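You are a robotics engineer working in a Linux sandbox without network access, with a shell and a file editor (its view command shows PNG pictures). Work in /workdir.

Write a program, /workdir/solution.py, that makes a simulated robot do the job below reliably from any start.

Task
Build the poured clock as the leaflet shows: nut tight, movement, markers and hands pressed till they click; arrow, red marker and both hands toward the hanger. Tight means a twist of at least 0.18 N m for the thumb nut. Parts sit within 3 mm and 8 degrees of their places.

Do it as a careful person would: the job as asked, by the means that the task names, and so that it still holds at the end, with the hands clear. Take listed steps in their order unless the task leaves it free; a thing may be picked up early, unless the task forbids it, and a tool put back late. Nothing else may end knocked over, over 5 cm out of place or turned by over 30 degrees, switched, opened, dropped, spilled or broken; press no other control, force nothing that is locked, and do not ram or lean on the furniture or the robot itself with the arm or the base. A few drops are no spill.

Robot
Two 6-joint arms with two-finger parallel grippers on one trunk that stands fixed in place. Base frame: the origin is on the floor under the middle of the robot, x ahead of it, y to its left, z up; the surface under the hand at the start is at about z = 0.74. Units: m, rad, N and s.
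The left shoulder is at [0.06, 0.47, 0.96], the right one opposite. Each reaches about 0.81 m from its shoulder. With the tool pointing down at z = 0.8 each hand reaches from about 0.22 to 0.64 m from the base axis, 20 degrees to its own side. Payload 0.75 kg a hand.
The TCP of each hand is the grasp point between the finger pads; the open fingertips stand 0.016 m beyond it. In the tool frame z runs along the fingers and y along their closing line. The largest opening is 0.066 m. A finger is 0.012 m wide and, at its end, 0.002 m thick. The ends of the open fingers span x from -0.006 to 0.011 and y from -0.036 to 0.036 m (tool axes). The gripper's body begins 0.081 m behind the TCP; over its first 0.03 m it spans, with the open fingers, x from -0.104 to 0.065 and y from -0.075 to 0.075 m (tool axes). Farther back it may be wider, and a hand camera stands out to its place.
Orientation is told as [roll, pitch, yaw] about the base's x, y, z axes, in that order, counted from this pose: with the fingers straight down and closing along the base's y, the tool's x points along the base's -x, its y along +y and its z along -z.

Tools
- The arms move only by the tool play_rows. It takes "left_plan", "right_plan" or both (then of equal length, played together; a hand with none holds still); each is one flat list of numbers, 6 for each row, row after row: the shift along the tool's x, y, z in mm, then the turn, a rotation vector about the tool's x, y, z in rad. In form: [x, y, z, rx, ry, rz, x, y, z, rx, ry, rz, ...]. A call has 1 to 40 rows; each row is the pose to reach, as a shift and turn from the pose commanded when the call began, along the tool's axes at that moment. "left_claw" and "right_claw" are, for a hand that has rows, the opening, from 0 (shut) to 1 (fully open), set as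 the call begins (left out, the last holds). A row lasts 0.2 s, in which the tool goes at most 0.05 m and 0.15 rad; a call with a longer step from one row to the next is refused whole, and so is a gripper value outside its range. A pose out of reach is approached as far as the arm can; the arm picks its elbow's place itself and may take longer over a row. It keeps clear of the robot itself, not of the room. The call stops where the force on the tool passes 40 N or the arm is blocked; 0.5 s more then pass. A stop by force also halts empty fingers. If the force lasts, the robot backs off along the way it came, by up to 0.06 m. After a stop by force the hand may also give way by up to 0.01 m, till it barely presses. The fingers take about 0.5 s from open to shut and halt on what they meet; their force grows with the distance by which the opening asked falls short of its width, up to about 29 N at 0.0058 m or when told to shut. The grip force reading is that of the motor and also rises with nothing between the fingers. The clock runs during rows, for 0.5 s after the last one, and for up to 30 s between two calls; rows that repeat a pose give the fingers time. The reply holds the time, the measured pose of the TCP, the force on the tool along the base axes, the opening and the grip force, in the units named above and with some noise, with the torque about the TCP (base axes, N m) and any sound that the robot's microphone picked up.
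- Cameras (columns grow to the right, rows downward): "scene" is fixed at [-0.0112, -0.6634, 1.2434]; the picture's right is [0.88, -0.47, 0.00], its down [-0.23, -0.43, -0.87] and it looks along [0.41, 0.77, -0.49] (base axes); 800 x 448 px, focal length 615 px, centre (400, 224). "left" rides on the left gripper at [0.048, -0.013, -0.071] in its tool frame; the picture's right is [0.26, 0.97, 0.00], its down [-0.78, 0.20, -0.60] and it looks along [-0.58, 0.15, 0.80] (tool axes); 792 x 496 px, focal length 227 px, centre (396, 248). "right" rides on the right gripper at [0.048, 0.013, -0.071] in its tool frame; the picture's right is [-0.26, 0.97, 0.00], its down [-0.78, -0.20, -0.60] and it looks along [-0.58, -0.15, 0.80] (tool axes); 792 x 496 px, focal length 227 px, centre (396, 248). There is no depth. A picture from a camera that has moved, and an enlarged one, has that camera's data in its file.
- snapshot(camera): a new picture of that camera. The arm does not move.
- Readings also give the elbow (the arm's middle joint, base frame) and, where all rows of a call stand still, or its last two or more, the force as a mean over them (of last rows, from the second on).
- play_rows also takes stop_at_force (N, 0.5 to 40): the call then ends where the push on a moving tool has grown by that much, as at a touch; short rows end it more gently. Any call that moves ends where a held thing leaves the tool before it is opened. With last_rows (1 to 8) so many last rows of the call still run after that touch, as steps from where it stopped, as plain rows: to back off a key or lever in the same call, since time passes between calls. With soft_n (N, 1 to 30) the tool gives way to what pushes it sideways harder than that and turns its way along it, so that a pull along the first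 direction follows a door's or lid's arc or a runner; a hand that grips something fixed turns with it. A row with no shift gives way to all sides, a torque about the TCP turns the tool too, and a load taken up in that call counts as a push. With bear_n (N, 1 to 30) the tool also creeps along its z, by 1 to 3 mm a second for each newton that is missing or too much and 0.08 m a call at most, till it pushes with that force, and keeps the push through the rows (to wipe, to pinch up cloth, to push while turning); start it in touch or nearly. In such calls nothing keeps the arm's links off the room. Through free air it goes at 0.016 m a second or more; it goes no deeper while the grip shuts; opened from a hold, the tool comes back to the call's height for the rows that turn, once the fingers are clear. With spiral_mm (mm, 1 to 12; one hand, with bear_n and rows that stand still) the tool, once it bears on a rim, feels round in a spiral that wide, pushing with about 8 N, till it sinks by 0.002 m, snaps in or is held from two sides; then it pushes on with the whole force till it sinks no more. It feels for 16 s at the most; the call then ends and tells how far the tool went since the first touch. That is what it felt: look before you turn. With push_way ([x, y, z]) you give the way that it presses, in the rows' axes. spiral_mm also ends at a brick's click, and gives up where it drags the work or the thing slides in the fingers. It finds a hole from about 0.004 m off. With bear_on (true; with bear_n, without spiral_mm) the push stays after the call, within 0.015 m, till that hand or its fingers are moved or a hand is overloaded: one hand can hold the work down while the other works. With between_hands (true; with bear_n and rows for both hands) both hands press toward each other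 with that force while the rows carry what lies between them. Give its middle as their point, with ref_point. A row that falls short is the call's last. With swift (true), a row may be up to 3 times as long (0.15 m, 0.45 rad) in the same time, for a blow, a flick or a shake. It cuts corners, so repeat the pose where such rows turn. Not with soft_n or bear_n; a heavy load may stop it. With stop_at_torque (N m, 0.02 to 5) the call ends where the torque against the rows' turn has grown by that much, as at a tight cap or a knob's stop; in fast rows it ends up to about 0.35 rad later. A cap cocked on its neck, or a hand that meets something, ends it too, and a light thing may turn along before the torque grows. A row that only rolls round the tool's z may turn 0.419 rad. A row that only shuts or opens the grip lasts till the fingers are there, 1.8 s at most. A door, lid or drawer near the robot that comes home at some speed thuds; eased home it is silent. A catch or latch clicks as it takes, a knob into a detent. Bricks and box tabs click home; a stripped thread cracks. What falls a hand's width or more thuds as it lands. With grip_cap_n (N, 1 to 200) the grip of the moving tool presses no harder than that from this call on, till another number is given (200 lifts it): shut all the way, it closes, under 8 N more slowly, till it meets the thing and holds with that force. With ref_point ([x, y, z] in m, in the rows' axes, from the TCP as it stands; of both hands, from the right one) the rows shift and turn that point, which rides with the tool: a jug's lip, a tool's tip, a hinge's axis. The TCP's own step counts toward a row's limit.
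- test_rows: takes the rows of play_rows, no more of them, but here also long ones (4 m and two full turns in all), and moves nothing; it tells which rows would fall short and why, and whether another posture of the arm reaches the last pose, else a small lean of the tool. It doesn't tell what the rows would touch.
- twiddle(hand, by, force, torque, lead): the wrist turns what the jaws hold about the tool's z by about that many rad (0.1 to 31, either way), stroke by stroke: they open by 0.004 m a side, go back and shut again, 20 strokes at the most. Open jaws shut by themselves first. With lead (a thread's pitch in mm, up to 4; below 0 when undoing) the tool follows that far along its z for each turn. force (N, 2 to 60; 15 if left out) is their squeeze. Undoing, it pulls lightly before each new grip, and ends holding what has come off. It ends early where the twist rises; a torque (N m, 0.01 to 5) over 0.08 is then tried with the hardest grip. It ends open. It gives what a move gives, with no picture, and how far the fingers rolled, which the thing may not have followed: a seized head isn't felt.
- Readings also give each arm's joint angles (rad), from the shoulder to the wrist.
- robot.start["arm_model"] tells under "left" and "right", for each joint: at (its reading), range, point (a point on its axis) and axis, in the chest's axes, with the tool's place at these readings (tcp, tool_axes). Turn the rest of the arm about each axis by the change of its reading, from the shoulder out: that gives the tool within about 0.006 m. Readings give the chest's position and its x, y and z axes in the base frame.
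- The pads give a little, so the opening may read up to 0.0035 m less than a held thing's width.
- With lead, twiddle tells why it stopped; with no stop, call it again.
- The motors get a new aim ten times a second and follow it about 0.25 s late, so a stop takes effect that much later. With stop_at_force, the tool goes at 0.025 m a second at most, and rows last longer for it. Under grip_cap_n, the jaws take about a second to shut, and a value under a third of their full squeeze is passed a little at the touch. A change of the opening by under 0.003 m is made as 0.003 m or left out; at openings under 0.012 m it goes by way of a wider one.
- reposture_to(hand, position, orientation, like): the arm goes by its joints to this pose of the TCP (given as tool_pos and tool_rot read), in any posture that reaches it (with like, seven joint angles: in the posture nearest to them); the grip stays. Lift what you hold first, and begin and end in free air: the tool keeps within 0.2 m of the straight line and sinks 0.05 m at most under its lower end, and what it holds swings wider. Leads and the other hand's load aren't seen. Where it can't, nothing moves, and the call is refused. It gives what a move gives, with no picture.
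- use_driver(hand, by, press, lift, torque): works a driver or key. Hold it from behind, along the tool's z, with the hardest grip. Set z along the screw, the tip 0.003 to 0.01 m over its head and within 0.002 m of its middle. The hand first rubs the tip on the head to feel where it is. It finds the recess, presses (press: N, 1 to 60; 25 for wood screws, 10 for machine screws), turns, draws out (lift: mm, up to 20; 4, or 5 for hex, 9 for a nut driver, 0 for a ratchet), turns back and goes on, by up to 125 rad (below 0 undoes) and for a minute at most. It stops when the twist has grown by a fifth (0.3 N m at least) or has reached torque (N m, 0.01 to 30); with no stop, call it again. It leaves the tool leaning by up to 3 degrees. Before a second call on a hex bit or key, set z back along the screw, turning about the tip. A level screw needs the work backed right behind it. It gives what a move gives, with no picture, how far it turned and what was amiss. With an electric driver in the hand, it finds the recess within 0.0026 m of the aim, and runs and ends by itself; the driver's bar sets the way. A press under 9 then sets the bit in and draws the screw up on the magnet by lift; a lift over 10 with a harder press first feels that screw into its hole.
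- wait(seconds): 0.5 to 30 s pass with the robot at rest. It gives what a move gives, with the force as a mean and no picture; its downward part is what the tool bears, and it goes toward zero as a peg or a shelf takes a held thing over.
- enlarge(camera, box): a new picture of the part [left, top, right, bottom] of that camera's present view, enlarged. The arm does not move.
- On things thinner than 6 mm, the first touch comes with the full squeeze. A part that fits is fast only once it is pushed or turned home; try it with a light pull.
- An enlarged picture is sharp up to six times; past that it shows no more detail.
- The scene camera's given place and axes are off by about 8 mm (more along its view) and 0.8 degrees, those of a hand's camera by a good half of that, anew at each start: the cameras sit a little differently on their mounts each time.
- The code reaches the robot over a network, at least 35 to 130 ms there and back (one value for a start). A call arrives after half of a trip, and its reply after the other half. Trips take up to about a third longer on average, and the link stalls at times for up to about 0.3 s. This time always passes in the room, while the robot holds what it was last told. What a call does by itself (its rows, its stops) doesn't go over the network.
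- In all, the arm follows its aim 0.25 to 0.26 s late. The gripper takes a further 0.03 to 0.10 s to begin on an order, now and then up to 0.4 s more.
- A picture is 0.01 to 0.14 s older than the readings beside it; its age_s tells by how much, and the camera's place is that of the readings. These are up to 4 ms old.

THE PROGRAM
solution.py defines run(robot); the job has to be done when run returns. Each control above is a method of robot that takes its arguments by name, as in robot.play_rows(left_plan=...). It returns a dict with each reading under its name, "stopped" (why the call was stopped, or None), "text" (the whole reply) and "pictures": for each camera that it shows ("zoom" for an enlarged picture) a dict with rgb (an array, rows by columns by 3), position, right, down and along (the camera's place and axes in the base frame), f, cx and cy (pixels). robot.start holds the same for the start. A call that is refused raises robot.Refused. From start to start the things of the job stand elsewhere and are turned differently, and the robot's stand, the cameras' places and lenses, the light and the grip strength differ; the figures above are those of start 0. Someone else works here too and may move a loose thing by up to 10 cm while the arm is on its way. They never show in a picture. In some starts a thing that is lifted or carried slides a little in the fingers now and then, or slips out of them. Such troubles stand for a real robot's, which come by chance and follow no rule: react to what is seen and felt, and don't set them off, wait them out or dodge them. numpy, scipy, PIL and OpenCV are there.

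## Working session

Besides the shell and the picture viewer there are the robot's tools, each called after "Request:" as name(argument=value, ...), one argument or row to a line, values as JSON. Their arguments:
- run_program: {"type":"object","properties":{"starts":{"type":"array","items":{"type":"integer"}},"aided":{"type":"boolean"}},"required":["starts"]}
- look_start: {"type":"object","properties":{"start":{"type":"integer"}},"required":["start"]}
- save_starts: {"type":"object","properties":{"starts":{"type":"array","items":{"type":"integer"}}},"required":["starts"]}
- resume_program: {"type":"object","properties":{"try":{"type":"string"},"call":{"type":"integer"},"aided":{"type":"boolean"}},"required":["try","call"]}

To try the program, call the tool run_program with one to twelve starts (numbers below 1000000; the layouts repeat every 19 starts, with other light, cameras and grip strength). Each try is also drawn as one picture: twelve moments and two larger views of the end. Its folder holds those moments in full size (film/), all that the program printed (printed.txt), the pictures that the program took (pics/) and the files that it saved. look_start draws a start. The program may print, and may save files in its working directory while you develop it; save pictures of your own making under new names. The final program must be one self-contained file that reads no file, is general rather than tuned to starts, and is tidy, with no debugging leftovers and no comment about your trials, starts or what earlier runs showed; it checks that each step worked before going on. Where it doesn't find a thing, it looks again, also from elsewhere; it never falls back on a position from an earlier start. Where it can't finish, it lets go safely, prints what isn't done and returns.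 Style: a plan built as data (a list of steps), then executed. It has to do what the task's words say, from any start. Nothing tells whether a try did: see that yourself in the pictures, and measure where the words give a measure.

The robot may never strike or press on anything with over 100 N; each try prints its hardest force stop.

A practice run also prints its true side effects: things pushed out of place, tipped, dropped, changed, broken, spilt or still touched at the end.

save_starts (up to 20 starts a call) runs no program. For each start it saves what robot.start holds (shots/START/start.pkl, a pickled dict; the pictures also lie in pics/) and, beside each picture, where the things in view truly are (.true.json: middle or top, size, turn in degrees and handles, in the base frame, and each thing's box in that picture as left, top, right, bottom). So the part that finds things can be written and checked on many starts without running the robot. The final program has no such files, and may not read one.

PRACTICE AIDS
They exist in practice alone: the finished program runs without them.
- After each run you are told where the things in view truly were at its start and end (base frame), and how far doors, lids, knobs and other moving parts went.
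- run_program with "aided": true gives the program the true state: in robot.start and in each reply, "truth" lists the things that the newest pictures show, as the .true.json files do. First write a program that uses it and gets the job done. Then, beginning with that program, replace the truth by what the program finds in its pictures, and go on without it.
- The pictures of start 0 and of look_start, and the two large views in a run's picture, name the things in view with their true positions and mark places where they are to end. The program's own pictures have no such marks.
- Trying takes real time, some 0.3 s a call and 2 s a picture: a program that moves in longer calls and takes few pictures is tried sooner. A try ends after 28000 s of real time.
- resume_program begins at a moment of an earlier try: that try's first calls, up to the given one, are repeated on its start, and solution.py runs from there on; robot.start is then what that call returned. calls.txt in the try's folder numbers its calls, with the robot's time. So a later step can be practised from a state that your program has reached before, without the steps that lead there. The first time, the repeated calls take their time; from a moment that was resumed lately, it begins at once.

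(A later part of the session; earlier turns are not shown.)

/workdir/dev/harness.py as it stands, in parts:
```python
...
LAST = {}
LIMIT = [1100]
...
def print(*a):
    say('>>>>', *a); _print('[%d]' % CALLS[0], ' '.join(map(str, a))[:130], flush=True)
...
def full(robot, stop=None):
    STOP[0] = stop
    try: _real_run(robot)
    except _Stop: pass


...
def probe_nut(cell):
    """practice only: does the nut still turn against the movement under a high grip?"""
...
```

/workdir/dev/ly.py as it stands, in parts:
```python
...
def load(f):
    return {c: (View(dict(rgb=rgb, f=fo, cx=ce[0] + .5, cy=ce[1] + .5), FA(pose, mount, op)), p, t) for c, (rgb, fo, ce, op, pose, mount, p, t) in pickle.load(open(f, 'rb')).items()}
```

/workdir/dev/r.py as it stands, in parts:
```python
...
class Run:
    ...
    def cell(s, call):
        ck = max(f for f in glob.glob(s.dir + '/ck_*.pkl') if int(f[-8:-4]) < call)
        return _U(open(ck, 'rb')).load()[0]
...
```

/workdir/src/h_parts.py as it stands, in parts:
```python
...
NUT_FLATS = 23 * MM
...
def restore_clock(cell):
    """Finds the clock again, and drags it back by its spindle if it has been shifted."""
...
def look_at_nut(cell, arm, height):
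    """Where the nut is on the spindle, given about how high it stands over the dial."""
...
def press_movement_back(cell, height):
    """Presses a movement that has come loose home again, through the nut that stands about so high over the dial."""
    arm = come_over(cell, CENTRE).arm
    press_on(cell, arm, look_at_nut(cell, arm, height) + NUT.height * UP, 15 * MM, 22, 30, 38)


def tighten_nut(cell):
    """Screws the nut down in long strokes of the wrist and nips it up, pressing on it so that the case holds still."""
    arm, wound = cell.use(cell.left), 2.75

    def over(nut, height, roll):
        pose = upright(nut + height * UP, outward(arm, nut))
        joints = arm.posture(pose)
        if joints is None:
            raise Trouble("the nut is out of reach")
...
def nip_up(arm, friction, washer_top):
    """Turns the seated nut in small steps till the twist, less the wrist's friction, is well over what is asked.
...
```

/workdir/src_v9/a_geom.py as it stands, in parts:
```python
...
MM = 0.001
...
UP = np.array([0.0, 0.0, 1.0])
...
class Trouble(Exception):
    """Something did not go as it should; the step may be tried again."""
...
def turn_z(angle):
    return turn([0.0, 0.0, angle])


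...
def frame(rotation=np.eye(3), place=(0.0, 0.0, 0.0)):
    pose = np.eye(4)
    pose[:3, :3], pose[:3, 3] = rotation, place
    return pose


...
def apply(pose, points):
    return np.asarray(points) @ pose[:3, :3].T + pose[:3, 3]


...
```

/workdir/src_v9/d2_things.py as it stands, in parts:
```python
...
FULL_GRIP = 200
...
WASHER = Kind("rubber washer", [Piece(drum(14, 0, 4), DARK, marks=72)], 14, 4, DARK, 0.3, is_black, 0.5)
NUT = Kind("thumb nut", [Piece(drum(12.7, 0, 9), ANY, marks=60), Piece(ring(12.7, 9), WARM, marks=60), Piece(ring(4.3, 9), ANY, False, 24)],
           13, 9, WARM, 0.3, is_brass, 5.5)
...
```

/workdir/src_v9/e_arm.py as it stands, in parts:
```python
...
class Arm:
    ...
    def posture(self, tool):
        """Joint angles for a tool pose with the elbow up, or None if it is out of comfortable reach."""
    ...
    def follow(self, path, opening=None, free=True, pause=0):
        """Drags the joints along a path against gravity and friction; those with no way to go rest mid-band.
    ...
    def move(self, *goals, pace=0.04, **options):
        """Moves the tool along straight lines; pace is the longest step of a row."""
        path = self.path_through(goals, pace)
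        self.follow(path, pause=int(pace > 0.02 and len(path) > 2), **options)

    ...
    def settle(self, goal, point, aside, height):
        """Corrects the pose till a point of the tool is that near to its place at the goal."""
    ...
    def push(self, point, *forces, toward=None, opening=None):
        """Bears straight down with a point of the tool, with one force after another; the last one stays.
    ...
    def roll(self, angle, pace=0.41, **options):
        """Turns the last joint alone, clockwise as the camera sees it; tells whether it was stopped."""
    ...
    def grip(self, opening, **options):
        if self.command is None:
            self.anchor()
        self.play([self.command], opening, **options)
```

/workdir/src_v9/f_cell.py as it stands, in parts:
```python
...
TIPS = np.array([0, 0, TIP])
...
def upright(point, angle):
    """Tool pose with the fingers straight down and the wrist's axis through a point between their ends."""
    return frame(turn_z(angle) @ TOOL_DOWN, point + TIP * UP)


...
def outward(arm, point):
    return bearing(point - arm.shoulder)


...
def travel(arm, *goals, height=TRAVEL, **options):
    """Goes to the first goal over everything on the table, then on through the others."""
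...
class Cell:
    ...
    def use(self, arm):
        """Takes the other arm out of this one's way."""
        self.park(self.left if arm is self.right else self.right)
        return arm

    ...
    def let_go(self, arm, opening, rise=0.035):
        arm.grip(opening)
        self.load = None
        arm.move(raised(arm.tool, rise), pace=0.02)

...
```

```bash
cd /workdir && cat src/d2_things.py; diff src_v9/h_parts.py src/h_parts.py; ls dev; ls runs | tail -30
```

```text
# ---------------------------------------------------------------- the other things

TABLE = 0.740
TRAY = 0.744
NEAR_EDGE = 0.2
STAND_FACE = 0.7945
CASE_FLOOR = 8 * MM
CASE_RIM = 26 * MM
FACE = 32 * MM
FULL_GRIP = 200


def rounded_box(middle, half, height, radius):
    ball = np.vstack([ring(radius * np.cos(a), radius * np.sin(a), 12) for a in np.linspace(-np.pi / 2, np.pi / 2, 5)])
    corners = block((middle - half + radius, middle + half - radius), (radius - half, half - radius), (radius, height - radius))
    return (corners[:, None] + ball).reshape(-1, 3)


def off_notch(points):
    return np.abs(np.arctan2(points[:, 1], points[:, 0])) > 0.16


def marker_shape(radius, tone):
    dome = np.vstack([ring(radius, 9), *(ring(0.9 * radius * np.cos(a), 9 + 2.4 * np.sin(a)) for a in (0.3, 0.7, 1.1, 1.45))])
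    return [Piece(drum(radius, 0, 9), ANY, marks=48), Piece(dome, tone, marks=48)]


def blade(root, shoulder, widest, tip):
    return Piece([[x, side * y, 1.5] for x, y in ((0, root), (shoulder, widest), (tip, 0)) for side in (1, -1)], LIGHT, marks=70)


CASE_ROUND = [Piece(drum(75, 0, 26, 72), WARM, False, 100, off_notch), Piece(ring(66, 26, 72), DARK, False, 70, off_notch)]
HANGER = [Piece(block((70, 122), (-11, 11), (3,)), WARM, False, 60, lambda points: points[:, 0] > 84)]
CRADLE = [Piece(block((-36.4, 26.4), (side * 28.6, side * 31.4), (14.7,)), LIGHT, False, 40) for side in (1, -1)] + [
    Piece(block((end * 28.6 - 5, end * 31.4 - 5), (side * 14.2, side * 28), (14.7,)), LIGHT, False, 16,
          lambda points: np.abs(points[:, 1]) < 27) for side in (1, -1) for end in (1, -1)]
CASE_OUTSIDE = HANGER + [Piece(drum(74.5, 0, 26, 72), marks=0)] + CASE_ROUND
CASE = CASE_OUTSIDE + CRADLE
SPINDLE = [Piece(drum(3.7, 18, 31.5, 16), WARM, marks=24), Piece(drum(3.4, 31.5, 38.5, 16), WARM, marks=20),
           Piece(drum(2.65, 38.5, 47.6, 16), ANY, marks=24),
           Piece(np.vstack([drum(1.75, 47.6, 52.1, 16), ring(0.9, 53.6, 16)]), ANY, marks=16)]
MOVEMENT = [Piece(rounded_box(-5, 28, 18, 2.5), DARK, marks=100),
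            Piece([[11.6, 7.4, 18], [11.6, -7.4, 18], [21.8, 0, 18]], RED, False, 36)] + SPINDLE


def case_places(view, centre, half):
    plan = Plan(view, centre + 0.02 * UP, half, 3 * MM)
    return [place - 0.02 * UP for place in plan.discs(np.clip(plan.colours @ WARM, 0.1, 0.65), 75 * MM, 0.12, 0.4)]


def fit_case(view, place):
    seen = fit_placed(view, CASE_ROUND[:1], level(place), [15, 15, 4, 1, 1, 1], 15 * MM)
    seen = fit_placed(view, CASE_ROUND, seen.pose, [5, 5, 4, 1, 1, 1], 4 * MM)
    local, warmth = best_heading(view, seen.local, *strip(86, 121, 7.5, 15, 3), WARM)
    seen = fit_placed(view, CASE, view.pose @ local, [3, 3, 3, 1, 1, 3], 2.5 * MM)
    return seen if warmth > 1.5 and seen.quality > 0.5 and seen.count > 100 else None


def movement_places(view, centre, half):
    plan = Plan(view, centre + 0.014 * UP, half, 2 * MM)
    return [place - 0.014 * UP for place in plan.discs(plan.colours @ DARK, 29 * MM, 0.3, 0.6, 1.6) if place[0] > NEAR_EDGE]


def fit_movement(view, place):
    """The movement by its red arrow and its outline, level or aslant, or None."""
    spots = np.mgrid[-42:43:1.5, -42:43:1.5, 18:19].reshape(3, -1).T
    colours, shown = colours_at(view, inverse(view.pose) @ level(place), spots)
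    red = shown & (colours @ RED > 0.6) & (colours[:, 1] - colours[:, 2] < 0.4)
    if red.sum() < 5:
        return None
    arrow = np.median(spots[red], 0) * [MM, MM, 0]
    for spread, slants, turns in (([5, 5, 4, 1, 1, 20], [np.zeros(3)], np.arange(-7, 8)),
                                  ([9, 9, 12, 10, 10, 20], [0.3 * way(k * np.pi / 3) for k in range(6)], np.arange(-2, 3))):
        fits = []
        for angle, slant in itertools.product(bearing(arrow) + 0.4 * turns, slants):
            guess = frame(turn(slant), place + arrow + length(slant) * 0.03 * UP) @ level(-15 * MM * way(angle), angle)
            seen = fit_placed(view, MOVEMENT[:2], guess, spread, 8 * MM)
            fits.append(fit_placed(view, MOVEMENT, seen.pose, np.array(spread) * [0.6, 0.6, 0.7, 1, 1, 0.25], 1.5 * MM))
        seen = max(fits, key=lambda fit: fit.quality)
        if seen.quality > 0.6 and seen.count > 70:
            return seen
    return None


class Kind:
    """A kind of small part: its shape, its size (mm) and the tone by which it stands out."""

    def __init__(self, name, shape, radius, height, tone, least, looks_right, grip=3, pointed=False):
        self.name, self.shape, self.radius, self.height = name, shape, radius * MM, height * MM
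        self.tone, self.least, self.looks_right, self.pointed = tone, least, looks_right, pointed
        self.grip, self.squeeze = grip * MM, FULL_GRIP if height > 5 else 8
        self.hull = Piece(np.vstack([piece.corners for piece in shape[pointed:]]) / MM, ANY, marks=80)

    def places(self, plan, faintest=1.0):
        return plan.discs(plan.colours @ self.tone, self.radius, faintest * self.least, 0.7, 1.8)

    def colour_fits(self, sighting):
        level_seen = self.height * (1 if tilt(sighting.pose) < 10 * DEG else 0.5)
        (top, shown), (ground, bare) = (colours_at(sighting.view, sighting.local, ring(share * self.radius / MM, height / MM, 16))
                                        for share, height in ((0.7, level_seen), (2.0, 0.0)))
        if shown.sum() < 4 or bare.sum() < 4:
            return False
        colour = np.median(top[shown], 0)
        return self.looks_right(colour, colour @ LIGHT - np.median(ground[bare] @ LIGHT))

    def aimed(self, view, pose):
        """A hand turned about its hub to where the picture shows its blade, and how clearly it does."""
        edges = strip(13, 0.8 * self.shape[0].corners[:, 0].max() / MM, 2.5, 7, 1.5)
        local, clearness = best_heading(view, inverse(view.pose) @ pose, *edges, LIGHT)
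        return view.pose @ local, clearness

    def fit(self, view, guess, slack):
        """The part standing near a guessed pose, or None."""
        seen = fit_placed(view, self.shape[self.pointed:], guess, [slack / MM, slack / MM, 3, 1, 1, 10], slack)
        pose = seen.pose
        if self.pointed:
            pose = self.aimed(view, pose)[0]
        seen = fit_placed(view, self.shape, pose, [2, 2, 2, 0.7, 0.7, 6], 1.2 * MM)
        return seen if seen.quality > 0.6 and seen.count > 25 and self.colour_fits(seen) else None

    def fit_fallen(self, view, middle, margin=0.0):
        """The part lying on its side or aslant near a point, or None; other ways to lie must fit worse by a margin."""
        fits = []
        for (slant, give), k in itertools.product(((0.5, 8), (np.pi / 2, 1)), range(10)):
            guess = frame(turn(slant * way(k * np.pi / 5)), middle) @ frame(place=-self.height / 2 * UP)
            seen = fit_placed(view, [self.hull], guess, [5, 5, 3, give, give, 15], 4 * MM)
            fits.append(fit_placed(view, [self.hull], seen.pose, [2, 2, 2, give / 2, give / 2, 5], 1.2 * MM))
        seen = max(fits, key=lambda fit: fit.quality)
        clear = all(fit.quality <= seen.quality - margin for fit in fits if fit.pose[:3, 2] @ seen.pose[:3, 2] < 0.6)
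        return seen if clear and seen.quality > 0.7 and seen.count > 40 and self.colour_fits(seen) else None


def is_white(colour, lighter):
    return abs(colour @ WARM) < 0.3 and lighter > -0.15


def is_brass(colour, lighter):
    return colour[1] - colour[2] > 0.4 and colour[0] - colour[1] < 0.5


def is_red(colour, lighter):
    return colour[0] - colour[1] > 0.5


def is_black(colour, lighter):
    return abs(colour @ WARM) < 0.3 and lighter < -0.25


WASHER = Kind("rubber washer", [Piece(drum(14, 0, 4), DARK, marks=72)], 14, 4, DARK, 0.3, is_black, 0.5)
NUT = Kind("thumb nut", [Piece(drum(12.7, 0, 9), ANY, marks=60), Piece(ring(12.7, 9), WARM, marks=60), Piece(ring(4.3, 9), ANY, False, 24)],
           13, 9, WARM, 0.3, is_brass, 5.5)
RED_MARKER = Kind("red marker", marker_shape(8.5, RED), 8.5, 9, RED, 0.35, is_red)
BRASS_MARKER = Kind("brass marker", marker_shape(8.5, WARM), 8.5, 9, WARM, 0.3, is_brass)
WHITE_MARKER = Kind("white marker", marker_shape(6.5, LIGHT), 6.5, 9, LIGHT, 0.06, is_white)
HOUR_HAND = Kind("hour hand", [blade(3.5, 34.3, 5.5, 47.7), Piece(drum(9, 0, 8.5), ANY, marks=48),
                               Piece(ring(9, 8.5), LIGHT, marks=48), Piece(ring(2.8, 8.5), DARK, False, 16)],
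                 9, 8.5, LIGHT, 0.06, is_white, pointed=True)
MINUTE_HAND = Kind("minute hand", [blade(4, 49.5, 4, 68.7), Piece(drum(7, 0, 8.7), ANY, marks=48),
                                   Piece(np.vstack([ring(7, 8.7), ring(5.6, 10.2)]), WARM, marks=48)],
                   7, 9, WARM, 0.25, is_brass, pointed=True)
RINGS = [WASHER, NUT]
KINDS = [*RINGS, RED_MARKER, BRASS_MARKER, HOUR_HAND, MINUTE_HAND, WHITE_MARKER]


def parts_in(view, kinds, centre, half, fallen=None):
    """The small parts that stand round a centre, as (kind, pose) pairs; those of one kind may have fallen over."""
    def is_new(place):
        return all(length(place[:2] - pose[:2, 3]) > kind.radius + 3 * MM for kind, pose in kept)

    plan = Plan(view, centre + 11 * MM * UP, half, 1.25 * MM)
    found = [(kind, kind.fit(view, level(top - kind.height * UP), 4 * MM)) for kind in kinds for top in kind.places(plan)[:25]]
    kept = []
    for kind, seen in sorted((pair for pair in found if pair[1]), key=lambda pair: -pair[1].quality):
        if is_new(seen.pose[:3, 3]):
            kept.append((kind, level_at(seen.pose)))
    for middle in [place for place in fallen.places(plan, 0.5) if is_new(place)][:6] if fallen else []:
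        seen = fallen.fit_fallen(view, middle)
        if seen and is_new(seen.pose[:3, 3]):
            kept.append((fallen, resting(seen.pose)))
    return kept
425c425
<     """Screws the nut down in long strokes of the wrist, pressing on it so that the case holds still."""
---
>     """Screws the nut down in long strokes of the wrist and nips it up, pressing on it so that the case holds still."""
428c428
<     def over(nut, height=2.5 * MM):
---
>     def over(nut, height, roll):
433c433
<         return pose @ frame(turn_z(joints[5] - wound))
---
>         return pose @ frame(turn_z(joints[5] - roll))
439c439
<     travel(cell.use(arm), over(cell.dial[:3, 3], 0.04), opening=0.042)
---
>     travel(cell.use(arm), over(cell.dial[:3, 3], 0.04, wound), opening=0.042)
441,443c441,443
<     arm.move(over(nut, 3.5 * MM), pace=0.012, opening=0.036)
<     friction = []
<     for _ in range(14):
---
>     arm.move(over(nut, 3.5 * MM, wound), pace=0.012, opening=0.036)
>     friction, seated = [], False
>     for _ in range(20):
446c446
<         arm.settle(over(nut), TIPS, 1.3 * MM, 1.3 * MM)
---
>         arm.settle(over(nut, (5 if seated else 2.5) * MM, arm.joints[5]), TIPS, 1.3 * MM, (1 if seated else 1.3) * MM)
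451,455c451,458
<         if not arm.roll(2 * wound, 0.25 if near_seat else 0.41, stop_at_torque=0.15):
<             friction += [] if near_seat else [arm.twist]
<         elif near_seat and arm.joints[5] > -1.9 and nip_up(arm, np.median(friction or [0.15])):
<             arm.push(TIPS, 0)
<             return cell.let_go(arm, 0.036)
---
>         if seated:
>             if nip_up(arm, np.median(friction or [0.15]), cell.dial[2, 3] + WASHER.height):
>                 arm.push(TIPS, 0)
>                 return cell.let_go(arm, 0.036)
>         elif arm.roll(2 * wound, 0.25 if near_seat else 0.41, stop_at_torque=0.15):
>             seated = near_seat
>         elif not near_seat:
>             friction.append(arm.twist)
459c462,463
<         arm.roll(arm.joints[5] - wound)
---
>         if not seated or arm.joints[5] < -1.5:
>             arm.roll(arm.joints[5] - wound)
464,470c468,473
< def nip_up(arm, friction):
<     """Turns the seated nut in small steps till the twist, less the wrist's friction, is well over what is asked."""
<     arm.push(TIPS, 15)
<     twists, narrowest = [0.0], arm.opening
<     for _ in range(9):
<         if arm.opening < NUT_FLATS - 1.5 * MM:
<             return False
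---
> def nip_up(arm, friction, washer_top):
>     """Turns the seated nut in small steps till the twist, less the wrist's friction, is well over what is asked.
> 
>     The twist counts only while the fingertips are clear of the washer, whose drag would pass for the nut's."""
>     twists, narrowest = [0.0] * 5, arm.opening
>     for _ in np.arange(-2.6, arm.joints[5], 0.1):
471a475,476
>         if arm.opening < NUT_FLATS - 1.5 * MM or apply(arm.tool, TIPS)[2] < washer_top + 1.7 * MM:
>             break
474,475c479,480
<         slipping = arm.opening > narrowest + 0.7 * MM and max(twists) > 0.25
<         if np.mean(twists[-2:]) > 0.29 or twists[-1] > 0.33 or slipping:
---
>         slipping = arm.opening > narrowest + 0.7 * MM and max(twists) > 0.22
>         if slipping or twists[-1] > 0.34 or np.mean(twists[-2:]) > 0.29 or np.mean(twists[-6:]) > 0.24:
477c482
<     return np.mean(twists[-4:]) > 0.22
---
>     return False
band.py
base.py
dims.py
e1.py
e2.py
e3.py
e4.py
e5.py
e6.py
h1.py
h2.py
h3.py
h4.py
harness.py
ly.py
lying.pkl
nips.py
o.py
off.py
p.py
presses.py
probe117.py
r.py
sum.sh
t.py
t1.py
t2.py
t3.py
t4.py
t5.py
twist_probe.py
unused.py
viz.py
x.py
x1.py
x10.py
x11.py
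x12.py
x13.py
x14.py
x2.py
x3.py
x4.py
x5.py
x6.py
x7.py
x8.py
x9.py
065_start122
066_start111
066_start112
066_start113
066_start114
066_start115
066_start116
066_start117
066_start118
066_start119
066_start120
066_start121
066_start123
067_start117
068_start117
070_start117
071_start124
071_start125
071_start126
071_start127
071_start128
071_start129
071_start130
071_start134
071_start139
071_start141
071_start143
071_start160
073_start127
074_start127
```

```bash
cd /workdir && sed -n 1,45p dev/harness.py; cat dev/x14.py; grep -v 'out of reach\|survey\|dial \[' runs/074_start127/log.txt | cut -c1-260 | tail -120
```

```text
# ======================= development harness =======================
import pickle, time, os, traceback, types, glob
np.set_printoptions(precision=4, suppress=True, linewidth=170)
CALLS = [0]
LOG = []
LAST = {}
LIMIT = [1100]
_link = Cell.link
def _dev_link(self, name, **a):
    r = _link(self, name, **a); CALLS[0] += 1
    if 'left_force' in r or 'right_force' in r: LAST['reply'] = r
    if 'clock' in r: LAST['clock'] = r['clock']
    if 'truth' in r and r['truth']: LAST['truth'] = r['truth']
    LAST['cell'] = self
    if LAST.get('clock', 0) > LIMIT[0]: print('TIME LIMIT'); raise _Stop
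    if r.get('heard') or r.get('stopped'): say('   !!', name, r.get('heard'), r.get('stopped'))
    if 'out of reach' in r['text']: say('   !!', [l for l in r['text'].split('\n') if 'out of reach' in l])
    LOG.append((CALLS[0], name, a, {k: v for k, v in r.items() if k != 'pictures'}))
    return r
Cell.link = _dev_link
_print = print
_LOGF = [None]
def say(*a):
    if _LOGF[0] is None: _LOGF[0] = open('log.txt', 'w')
    _print('[%d %.0fs]' % (CALLS[0], LAST.get('clock', 0)), *a, flush=True, file=_LOGF[0])
def print(*a):
    say('>>>>', *a); _print('[%d]' % CALLS[0], ' '.join(map(str, a))[:130], flush=True)
def mm(v): return np.round(np.asarray(v) / MM, 1)
def pg(a, b):
    d = gap(a, b); return '%s mm %s deg' % (mm(d[:3]), np.round(d[3:] / DEG, 1))
def pp(p): return '%s h%.1f t%.1f' % (mm(p[:3, 3]), heading(p) / DEG, tilt(p) / DEG)
def truth(name): return [(t['centre'], t['yaw'], t['tilt'], t['foot_top_z'], t['size']) for t in LAST.get('truth', []) if name in t['name']]
class _P(pickle.Pickler):
    def persistent_id(s, o):
        if o is s.robot: return 'robot'
        if isinstance(o, types.MethodType): return 'link'
        if isinstance(o, cv2.SIFT): return 'sift'
        if isinstance(o, type) and globals().get(o.__name__) is o and o.__module__ == Cell.__module__: return 'g:' + o.__name__
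        if isinstance(o, Kind): return 'k:' + o.name
class _U(pickle.Unpickler):
    def persistent_load(s, i):
        if i == 'robot': return s.robot
        if i == 'link': return None
        if i == 'sift': return cv2.SIFT_create(1500)
def bear(arm, step, force, point, rows=2):
    bend = arm.rates_at(arm.joints, point)[:3].T @ force / arm.STIFFNESS
    slide = np.tanh((step + bend) / 0.003) * (step != 0)
    start = arm.chain.solve(arm.command, arm.joints)[0]
    aim = arm.joints + step + arm.sag(arm.joints) + arm.wander + bend + arm.BAND * slide
    return arm.play([arm.chain.forward(start + (aim - start) * (k + 1) / rows)[0] for k in range(rows)])
def experiment(robot):
    cell = restore(robot, '024_start0', 229); arm = cell.right; hold = cell.hold; seat = lambda: cell.dial @ frame(place=PINS[9])
    arm.BAND = np.array([4.5, 15, 10, 2.2, 2, 4]) * 0.001
    sight(cell, hold); point = hold.held[:3, 3]
    def rel(): return (arm.tool @ hold.held)[:3, 3] - seat()[:3, 3]
    for n, off in enumerate(((0, 0), (2, 0), (0, 2), (-2, 0), (0, -2), (0, 0), (2.5, 0), (0, 2.5), (0, 0), (0, 0), (0, 0))):
        goal = hold.tool_for(shifted(seat(), np.r_[np.array(off) * MM, PIN_HEIGHT]))
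        arm.line_up(goal, point, 3 * MM, 1 * MM); report(cell, hold, seat(), 'lined %s' % (off,))
        arm.lower(goal, point, 5 * MM); report(cell, hold, seat(), '   down')
        for k in range(4):
            if rel()[2] < 3.3 * MM: break
            d = -rel() * [1, 1, 0]; d /= length(d)
            step = arm.correction(hold.tool_for(raised(seat(), rel()[2] - 2.5 * MM)), point); step[[0, 2, 5]] = 0
            bear(arm, step, -2 * UP + (0.6 + 0.4 * k) * d * (length(rel()[:2]) > 0.7 * MM), point); report(cell, hold, seat(), '      steer')
        if n >= 8 and rel()[2] < 3.3 * MM: break
        arm.lower(goal, point, -3.5 * MM); report(cell, hold, seat(), '   up')
        if n % 3 == 2: sight(cell, hold)
    sight(cell, hold); report(cell, hold, seat())
    for f in (5, 10, 14, 18, 22, 26, 30):
        r = arm.push(f, point); report(cell, hold, seat(), f)
        if r.get('heard'): break
    sight(cell, hold); report(cell, hold, seat()); say(truth('quarter'), truth('poured'))
    arm.push(10, point); arm.push(0, point, opening=0.031); arm.move(raised(arm.tool, 0.03)); arm.look(seat()[:3, 3], 0.03); say(truth('quarter'), truth('poured'))
    arm.grip(0.04); checkpoint(cell, 'one')
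[206 0s]    mount [ 2.2  0.5 -2.3] mm [-0.   0.5 -0.2] deg q1.00
[206 0s]    mount [-4.9 -2.1  2.5] mm [-0.1 -0.3 -0. ] deg q0.97
[218 391s]    errors left [ 0.1 -3.1  1.8  5.8  4.4 21.5  0.   0.  -0.4]
[220 400s]    spot thumb nut [ 0.9  0.1 -4.1] mm [ 0.  -0.1  3.3] deg q0.74 | true thumb nut [0.331, -0.013] h-155 t0 z[0.776, 0.785]
[220 400s]    nut [0.9 0.1 4.9] twist -0.1
[224 407s]    !! play_rows None stopped in row 8 (left hand): the torque grew by the amount asked; the commanded pose is now the measured one
[227 409s]    spot thumb nut [0.6 0.4 0.1] mm [ 0.2 -0.5 -0.8] deg q0.77 | true thumb nut [0.33, -0.013] h112 t0 z[0.776, 0.785]
[227 409s]    nut [0.6 0.4 4.1] twist 0.02
[233 415s] >>>> tighten the thumb nut: the fingers missed the nut
[235 417s]    recovered
[239 427s]    spot thumb nut [ 0.8  0.2 -4.5] mm [ 0.1 -0.1  0.3] deg q0.75 | true thumb nut [0.334, -0.016] h114 t0 z[0.776, 0.785]
[239 427s]    nut [0.8 0.2 4.5] twist -0.03
[244 432s]    !! play_rows None stopped in row 3 (left hand): the torque grew by the amount asked; the commanded pose is now the measured one
[247 435s]    spot thumb nut [0.7 0.1 0.5] mm [ 0.2 -0.   2. ] deg q0.80 | true thumb nut [0.335, -0.016] h111 t0 z[0.776, 0.785]
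[247 435s]    nut [0.7 0.1 4.5] twist -0.05
[256 443s]    nip True friction 0.15 9.6/23.4/0.43 8.3/24.2/0.48
[261 446s]    spot thumb nut [0.7 0.1 0.6] mm [-0.  -0.3  4.5] deg q0.80 | true thumb nut [0.335, -0.016] h110 t0 z[0.776, 0.785]
[261 446s]    nut [0.7 0.1 4.6] twist -0.02
[277 458s]    spot thumb nut [0.6 0.3 0.2] mm [ 0.2 -0.1  1.5] deg q0.74 | true thumb nut [0.335, -0.015] h109 t0 z[0.776, 0.785]
[277 458s]    nut [0.6 0.3 4.2] twist -0.02
[294 472s] PROBE before (78.0, 0.78) | 10.7/24.2/0.36>78 10.5/24.2/0.42>78 10.3/24.4/0.46>77 | 9.3/23.4/0.47>77 8.8/23.7/0.43>77 8.1/23.9/0.39>76
[294 472s] >>>> end; sim 472 real 198 s
```

```bash
cd /workdir && cat dev/r.py | head -60; cat > /tmp/f1.py <<'E'
import pickle, numpy as np, sys
np.set_printoptions(precision=1, suppress=True, linewidth=200)
for run in sys.argv[1:]:
    F = pickle.load(open(f'/workdir/runs/{run}/follow.pkl','rb'))
    for f in F:
        if f['side']!='left' or f['call']<219: continue
        lv=f['lever']; 
        want=(f['path'][-1]-f['q0']); got=f['q']-f['q0']
        print(f['call'], 'n',len(f['path']), 'free',int(f['free']), 'want mrad', want*1e3, 'got', got*1e3, 'lead', (f['c']-f['q']-f['sag'])*1e3, 'w0', f['w0'][1:3]*1e3)
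E
python3 /tmp/f1.py 074_start127 | head -40
```

```text
# offline replay: R = Run('037_start48'); cell = R.cell(step); view = R.view(call)
import glob, json, sys, time, re, pickle
from PIL import Image
exec(''.join(open(f).read() for f in sorted(glob.glob('/workdir/src/*.py'))))
np.set_printoptions(precision=4, suppress=True, linewidth=170)
def mm(v): return np.round(np.asarray(v) / MM, 1)
def pp(p): return '%s h%.1f t%.1f' % (mm(p[:3, 3]), heading(p) / DEG, tilt(p) / DEG)
class _U(pickle.Unpickler):
    def persistent_load(s, i):
        if i in ('robot', 'link'): return None
        if i == 'sift': return cv2.SIFT_create(1500)
        if i[:2] == 'k:': return next(k for k in KINDS if k.name == i[2:])
        return globals()[i[2:]]
class Run:
    def __init__(s, name):
        s.dir = '/workdir/runs/' + name; s.log = pickle.load(open(s.dir + '/log.pkl', 'rb')); s.text = open(s.dir + '/log.txt').read()
        pics = [p for p in sorted(glob.glob(s.dir + '/pics/*.png'), key=lambda p: int(p.split('/')[-1].split('_')[0])) if '/000_' not in p]
        calls = [l for l in s.log if l[1] in ('snapshot', 'enlarge')]
        assert len(pics) == len(calls), (len(pics), len(calls))
        s.pics = {l[0]: (p, l[2]['camera']) for l, p in zip(calls, pics)}
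        s.steps = {int(k): int(n) for n, k in re.findall(r'\[(\d+) \d+s\] ==== STEP (\d+)', s.text)}
    def cell(s, call):
        ck = max(f for f in glob.glob(s.dir + '/ck_*.pkl') if int(f[-8:-4]) < call)
        return _U(open(ck, 'rb')).load()[0]
    def view(s, call, cell=None):
        s.c = cell = cell or s.cell(call); f, side = s.pics[call]; arm = getattr(cell, side)
        arm.take_reading([l for l in s.log if l[0] < call and side + '_tool_pos' in l[3]][-1][3])
        j = json.load(open(f[:-4] + '.json')); j['rgb'] = np.array(Image.open(f).convert('RGB'))
        return View(j, arm)
def draw(view, items, name):
    im = view.rgb.copy()
    for shape, local in items:
        P, N, _ = marks_of(view, shape, local, ())
        for u in view.pixels(apply(local, P)): cv2.circle(im, (int(u[0] * 8), int(u[1] * 8)), 7, (255, 0, 255), -1, cv2.LINE_AA, 3)
    cv2.imwrite(name, im[..., ::-1])
219 n 33 free 1 want mrad [ -29.1  -63.8  245.9    3.9 -178.5 3934.8] got [ -28.9  -64.7  252.2    5.8 -181.5 3932.8] lead [-4.3 17.9  1.8  0.3  3.6  4.7] w0 [ 0.9 -4.7]
221 n 3 free 1 want mrad [ -2.3  45.6  17.3  -1.9 -65.2   1.6] got [ -2.1  44.6  19.9  -0.6 -65.8   0.2] lead [-4.6 18.3  3.4 -3.4  1.3  4.9] w0 [ 0.9 -5.6]
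228 n 1 free 1 want mrad [ 0.  -7.2  0.   0.1 10.5 -4.6] got [ 0.1 -5.2  0.4  1.8 11.7 -4.6] lead [ -0.1 -18.7  -0.4  -1.8   0.7  -4. ] w0 [0. 0.]
229 n 1 free 1 want mrad [ 0.  -2.2  0.  -1.9 -1.7  0. ] got [ 0.1 -4.5  0.3 -0.8 -8.   0.3] lead [ -0.1 -15.6  -0.3  -3.2   3.5  -0.3] w0 [-1.2  0. ]
230 n 1 free 1 want mrad [ 0.   2.1  0.  -1.2  6.   0. ] got [-0.2  5.9 -2.1 -3.4  7.1 -0. ] lead [ 0.2 13.2  2.1 -0.7  3.9  0. ] w0 [0.2 0. ]
231 n 1 free 1 want mrad [ 0.  -2.7  0.   2.8  1.1  0. ] got [ 0.1  0.2 -1.4  1.9 11.7 -0.6] lead [ -0.1 -21.7   4.4   3.8  -6.6   0.6] w0 [-2.1  3. ]
232 n 1 free 1 want mrad [ 0.  -2.2  0.   0.6 -9.1  0. ] got [  0.1  -8.3  -2.1   6.4 -18.7   0.9] lead [ -0.1 -14.2   4.3  -2.4   3.1  -0.9] w0 [-3.6  2.2]
235 n 3 free 1 want mrad [ -0.  -71.1 -64.9  -0.2 136.1   0.9] got [  0.4 -67.8 -74.6  -0.2 144.6   1.6] lead [ -0.4 -19.9   2.1  -0.9  -6.    3.3] w0 [0.2 5.1]
236 n 9 free 1 want mrad [  -53.9    58.5  -285.7    -7.7   244.4 -1067.6] got [  -54.1    65.9  -296.4    -7.1   250.8 -1063.3] lead [-4.3  9.7  3.  -3.1 -6.  -8.3] w0 [-1.9  7.9]
238 n 24 free 1 want mrad [  53.5  -15.4  318.6    3.1 -306.6 2786.2] got [  53.   -19.5  325.3    2.5 -309.  2787.5] lead [ 5.1 19.2  6.1  2.2 -1.2  2.1] w0 [-5.1  9. ]
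240 n 3 free 1 want mrad [ -1.9  46.3  23.    0.6 -69.6  -1.6] got [  0.1  46.5  27.6  -0.8 -70.1  -1.4] lead [-6.2 17.5  4.   0.7 -1.4 -4.5] w0 [ 1.3 -2. ]
241 n 1 free 1 want mrad [ 0.  -0.8  0.  -4.  -5.8  0. ] got [ 0.1 -0.6 -1.9 -6.2 -4.2  0.2] lead [ -1.1 -16.3  -2.1   0.   -3.2  -1. ] w0 [ 0.7 -4. ]
248 n 1 free 1 want mrad [ 0.  -9.   0.  -1.  11.4  0. ] got [-0.  -4.  -4.9 -4.4 19.2 -0.7] lead [  0.  -21.9   4.9   1.2  -5.8   0.7] w0 [0. 0.]
249 n 1 free 1 want mrad [ 0.  -2.6  0.   3.4 -2.8  0. ] got [-0.3 -4.2 -0.7  8.7 -0.6  0.9] lead [  0.3 -18.3   3.7  -1.1  -8.8  -0.9] w0 [-3.  3.]
250 n 1 free 1 want mrad [ 0.   1.9  0.  -4.5 -1.5  0. ] got [  0.2   0.    1.8  -3.  -14.2   0.3] lead [-0.2 16.6  1.1 -4.9  4.9 -0.3] w0 [-2.1  2.9]
251 n 1 free 1 want mrad [ 0.   1.   0.  -2.2 10.9  0. ] got [-0.3  4.9 -1.6 -0.1 15.5 -1.4] lead [ 0.3 12.2  0.6 -6.3 -0.2  1.4] w0 [-0.7 -0.9]
252 n 1 free 1 want mrad [ 0.  -3.1  0.  -1.2 -3.   0. ] got [ 0.3 -6.9 -0.2 -8.8 -4.1  2.1] lead [ -0.3 -16.1   2.3   2.2  -1.3  -2.1] w0 [-3.   2.1]
259 n 2 free 1 want mrad [ -0.  -47.5 -29.5  -0.1  77.1   0.3] got [  0.  -51.7 -27.4   0.7  76.9  -0.3] lead [ -0.  -13.  -11.2   0.3   2.3   0.3] w0 [-0.4  1.5]
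262 n 3 free 1 want mrad [ -1.5  40.1  46.9   0.1 -87.   -2. ] got [  0.   41.7  49.9  -1.4 -87.3   0.6] lead [-5.5 16.2  6.8  1.7 -1.6 -6.5] w0 [ 2.2 -0.5]
263 n 1 free 1 want mrad [ 0.  -3.1  0.  -2.8 -2.8  0. ] got [-0.4 -6.2  0.3 -6.5 -8.  -2.1] lead [ -0.2 -13.8  -2.3   1.9   3.5   0.5] w0 [-0. -2.]
264 n 1 free 1 want mrad [0.  2.9 0.  4.9 4.9 0. ] got [ 0.1  8.1 -1.5  7.4  9.5  1.5] lead [-0.5 13.4  0.2  2.2  0.8 -2.5] w0 [ 1.8 -1.3]
265 n 1 free 1 want mrad [ 0.  -4.4  0.  -2.8 -3.   0. ] got [ 0.4 -7.5  3.1 -8.  -6.7 -0.8] lead [ -0.7 -15.2  -1.    3.7   1.9   0.1] w0 [-1.5  2.1]
276 n 2 free 1 want mrad [ -0.  -29.9 -11.9  -0.2  41.9   0.5] got [  0.8 -27.5 -23.1  -0.9  49.8   3.3] lead [ -1.  -18.8  -0.1   3.8  -4.1  -3.7] w0 [ 0.5 -1.5]
278 n 2 free 1 want mrad [ -3.3  26.   -1.3   0.1 -24.7  -3.5] got [ -0.2  28.3  -1.   -1.4 -25.8  -1.8] lead [-7.7 13.9 -6.9  2.9 -2.7 -5.9] w0 [-1.1  5.5]
279 n 1 free 1 want mrad [ 0.  -2.5  0.  -7.1  0.8  4.2] got [ 0.1 -6.1 -0.8 -7.3 -3.5  4.5] lead [ -2.  -15.3   3.9  -0.5   5.2   2.5] w0 [-2.   3.1]
280 n 1 free 1 want mrad [0.  4.  0.  0.1 5.1 0. ] got [-0.7 11.  -1.8 -2.4 14.3  0.2] lead [-0.8 10.2  4.1  3.9 -5.6 -1.5] w0 [0.3 2.3]
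281 n 1 free 1 want mrad [ 0.  -6.2  0.   4.3 -7.3  0. ] got [  0.2 -10.4  -0.8   6.8 -14.   -0.1] lead [ -1.2 -16.5   5.5   1.1   0.5  -0.9] w0 [-3.9  4.7]
282 n 1 free 1 want mrad [ 0.   4.7  0.  -3.1  7.4  0. ] got [ 0.1  6.   1.3 -7.2 10.8  0.5] lead [-0.8 14.7  1.9  1.7 -1.  -1.1] w0 [-0.9  3.2]
283 n 1 free 1 want mrad [ 0.  -2.   0.   3.8 -4.8  0. ] got [ 0.3 -1.7  0.2  6.5 -2.3  0.2] lead [ -0.8 -18.6   2.1   1.7  -6.1  -0.7] w0 [-1.6  2.3]
294 n 2 free 1 want mrad [ -0.  -29.5 -12.4  -0.1  41.9   0.4] got [ -0.6 -34.5  -8.2   0.9  34.2  -0.8] lead [  0.3 -13.  -12.9  -0.6   7.5   0.5] w0 [-1.5  1.6]
```

```bash
cd /workdir && python3 - <<'E'
p='src/h_parts.py'; s=open(p).read()
a=s.index('def tighten_nut(cell):'); b=s.index('def nip_up(arm, friction, washer_top):')
new='''def over_nut(arm, nut, height, roll):
    """The upright pose with the fingertips so high over the nut's base and the last joint at that angle."""
    pose = upright(nut + height * UP, outward(arm, nut))
    joints = arm.posture(pose)
    if joints is None:
        raise Trouble("the nut is out of reach")
    return pose @ frame(turn_z(joints[5] - roll))


def grip_nut(arm, nut, height, slack):
    """Takes the nut about so high over its base, and bears down on it so that the case holds still."""
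    for _ in range(3):
        arm.settle(over_nut(arm, nut, height, arm.joints[5]), TIPS, slack, slack)
        if apply(arm.tool, TIPS)[2] < nut[2] + NUT.height - 2.3 * MM:
            break
    arm.push(TIPS, 0)
    arm.grip(0, grip_cap_n=FULL_GRIP)
    if not -1.5 * MM < arm.opening - NUT_FLATS < 4 * MM:
        raise Trouble("the fingers missed the nut")
    arm.push(TIPS, 14)


def tighten_nut(cell):
    """Screws the nut down in long strokes of the wrist till it is seated, then takes it higher up and nips it up."""
    arm, wound = cell.use(cell.left), 2.75
    if cell.setbacks:
        restore_clock(cell)
    if cell.snaps - cell.pops < cell.fast:
        press_movement_back(cell, 11.5 * MM)
    travel(cell.use(arm), over_nut(arm, cell.dial[:3, 3], 0.04, wound), opening=0.042)
    nut = look_at_nut(cell, arm, 9 * MM)
    arm.move(over_nut(arm, nut, 3.5 * MM, wound), pace=0.012, opening=0.036)
    friction, seated = [], False
    for _ in range(20):
        height = nut[2] - cell.dial[2, 3]
        near_seat = height < 5.6 * MM
        if seated:
            grip_nut(arm, nut, 4.8 * MM, 1.6 * MM)
            if nip_up(arm, np.median(friction or [0.15]), cell.dial[2, 3] + WASHER.height):
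                arm.push(TIPS, 0)
                return cell.let_go(arm, 0.036)
        else:
            grip_nut(arm, nut, 2.5 * MM, 1.3 * MM)
            if arm.roll(2 * wound, 0.25 if near_seat else 0.41, stop_at_torque=0.15):
                seated = near_seat
            elif not near_seat:
                friction.append(arm.twist)
        if arm.opening < NUT_FLATS - 1.5 * MM:
            raise Trouble("the nut slides out of the fingers")
        arm.push(TIPS, 0, opening=0.036)
        if not seated or arm.joints[5] < -1.5:
            arm.roll(arm.joints[5] - wound)
        nut = look_at_nut(cell, arm, max(height - 1 * MM, 4 * MM))
    raise Trouble("the nut does not get tight")


'''
open(p,'w').write(s[:a]+new+s[b:])
E
cat > dev/n1.py <<'E'
def experiment(robot):
    LIMIT[0] = 900
    full(robot, stop=9); probe_nut(LAST['cell'])
E
./build.sh dev/n1.py
```

```text
2622 solution.py
```

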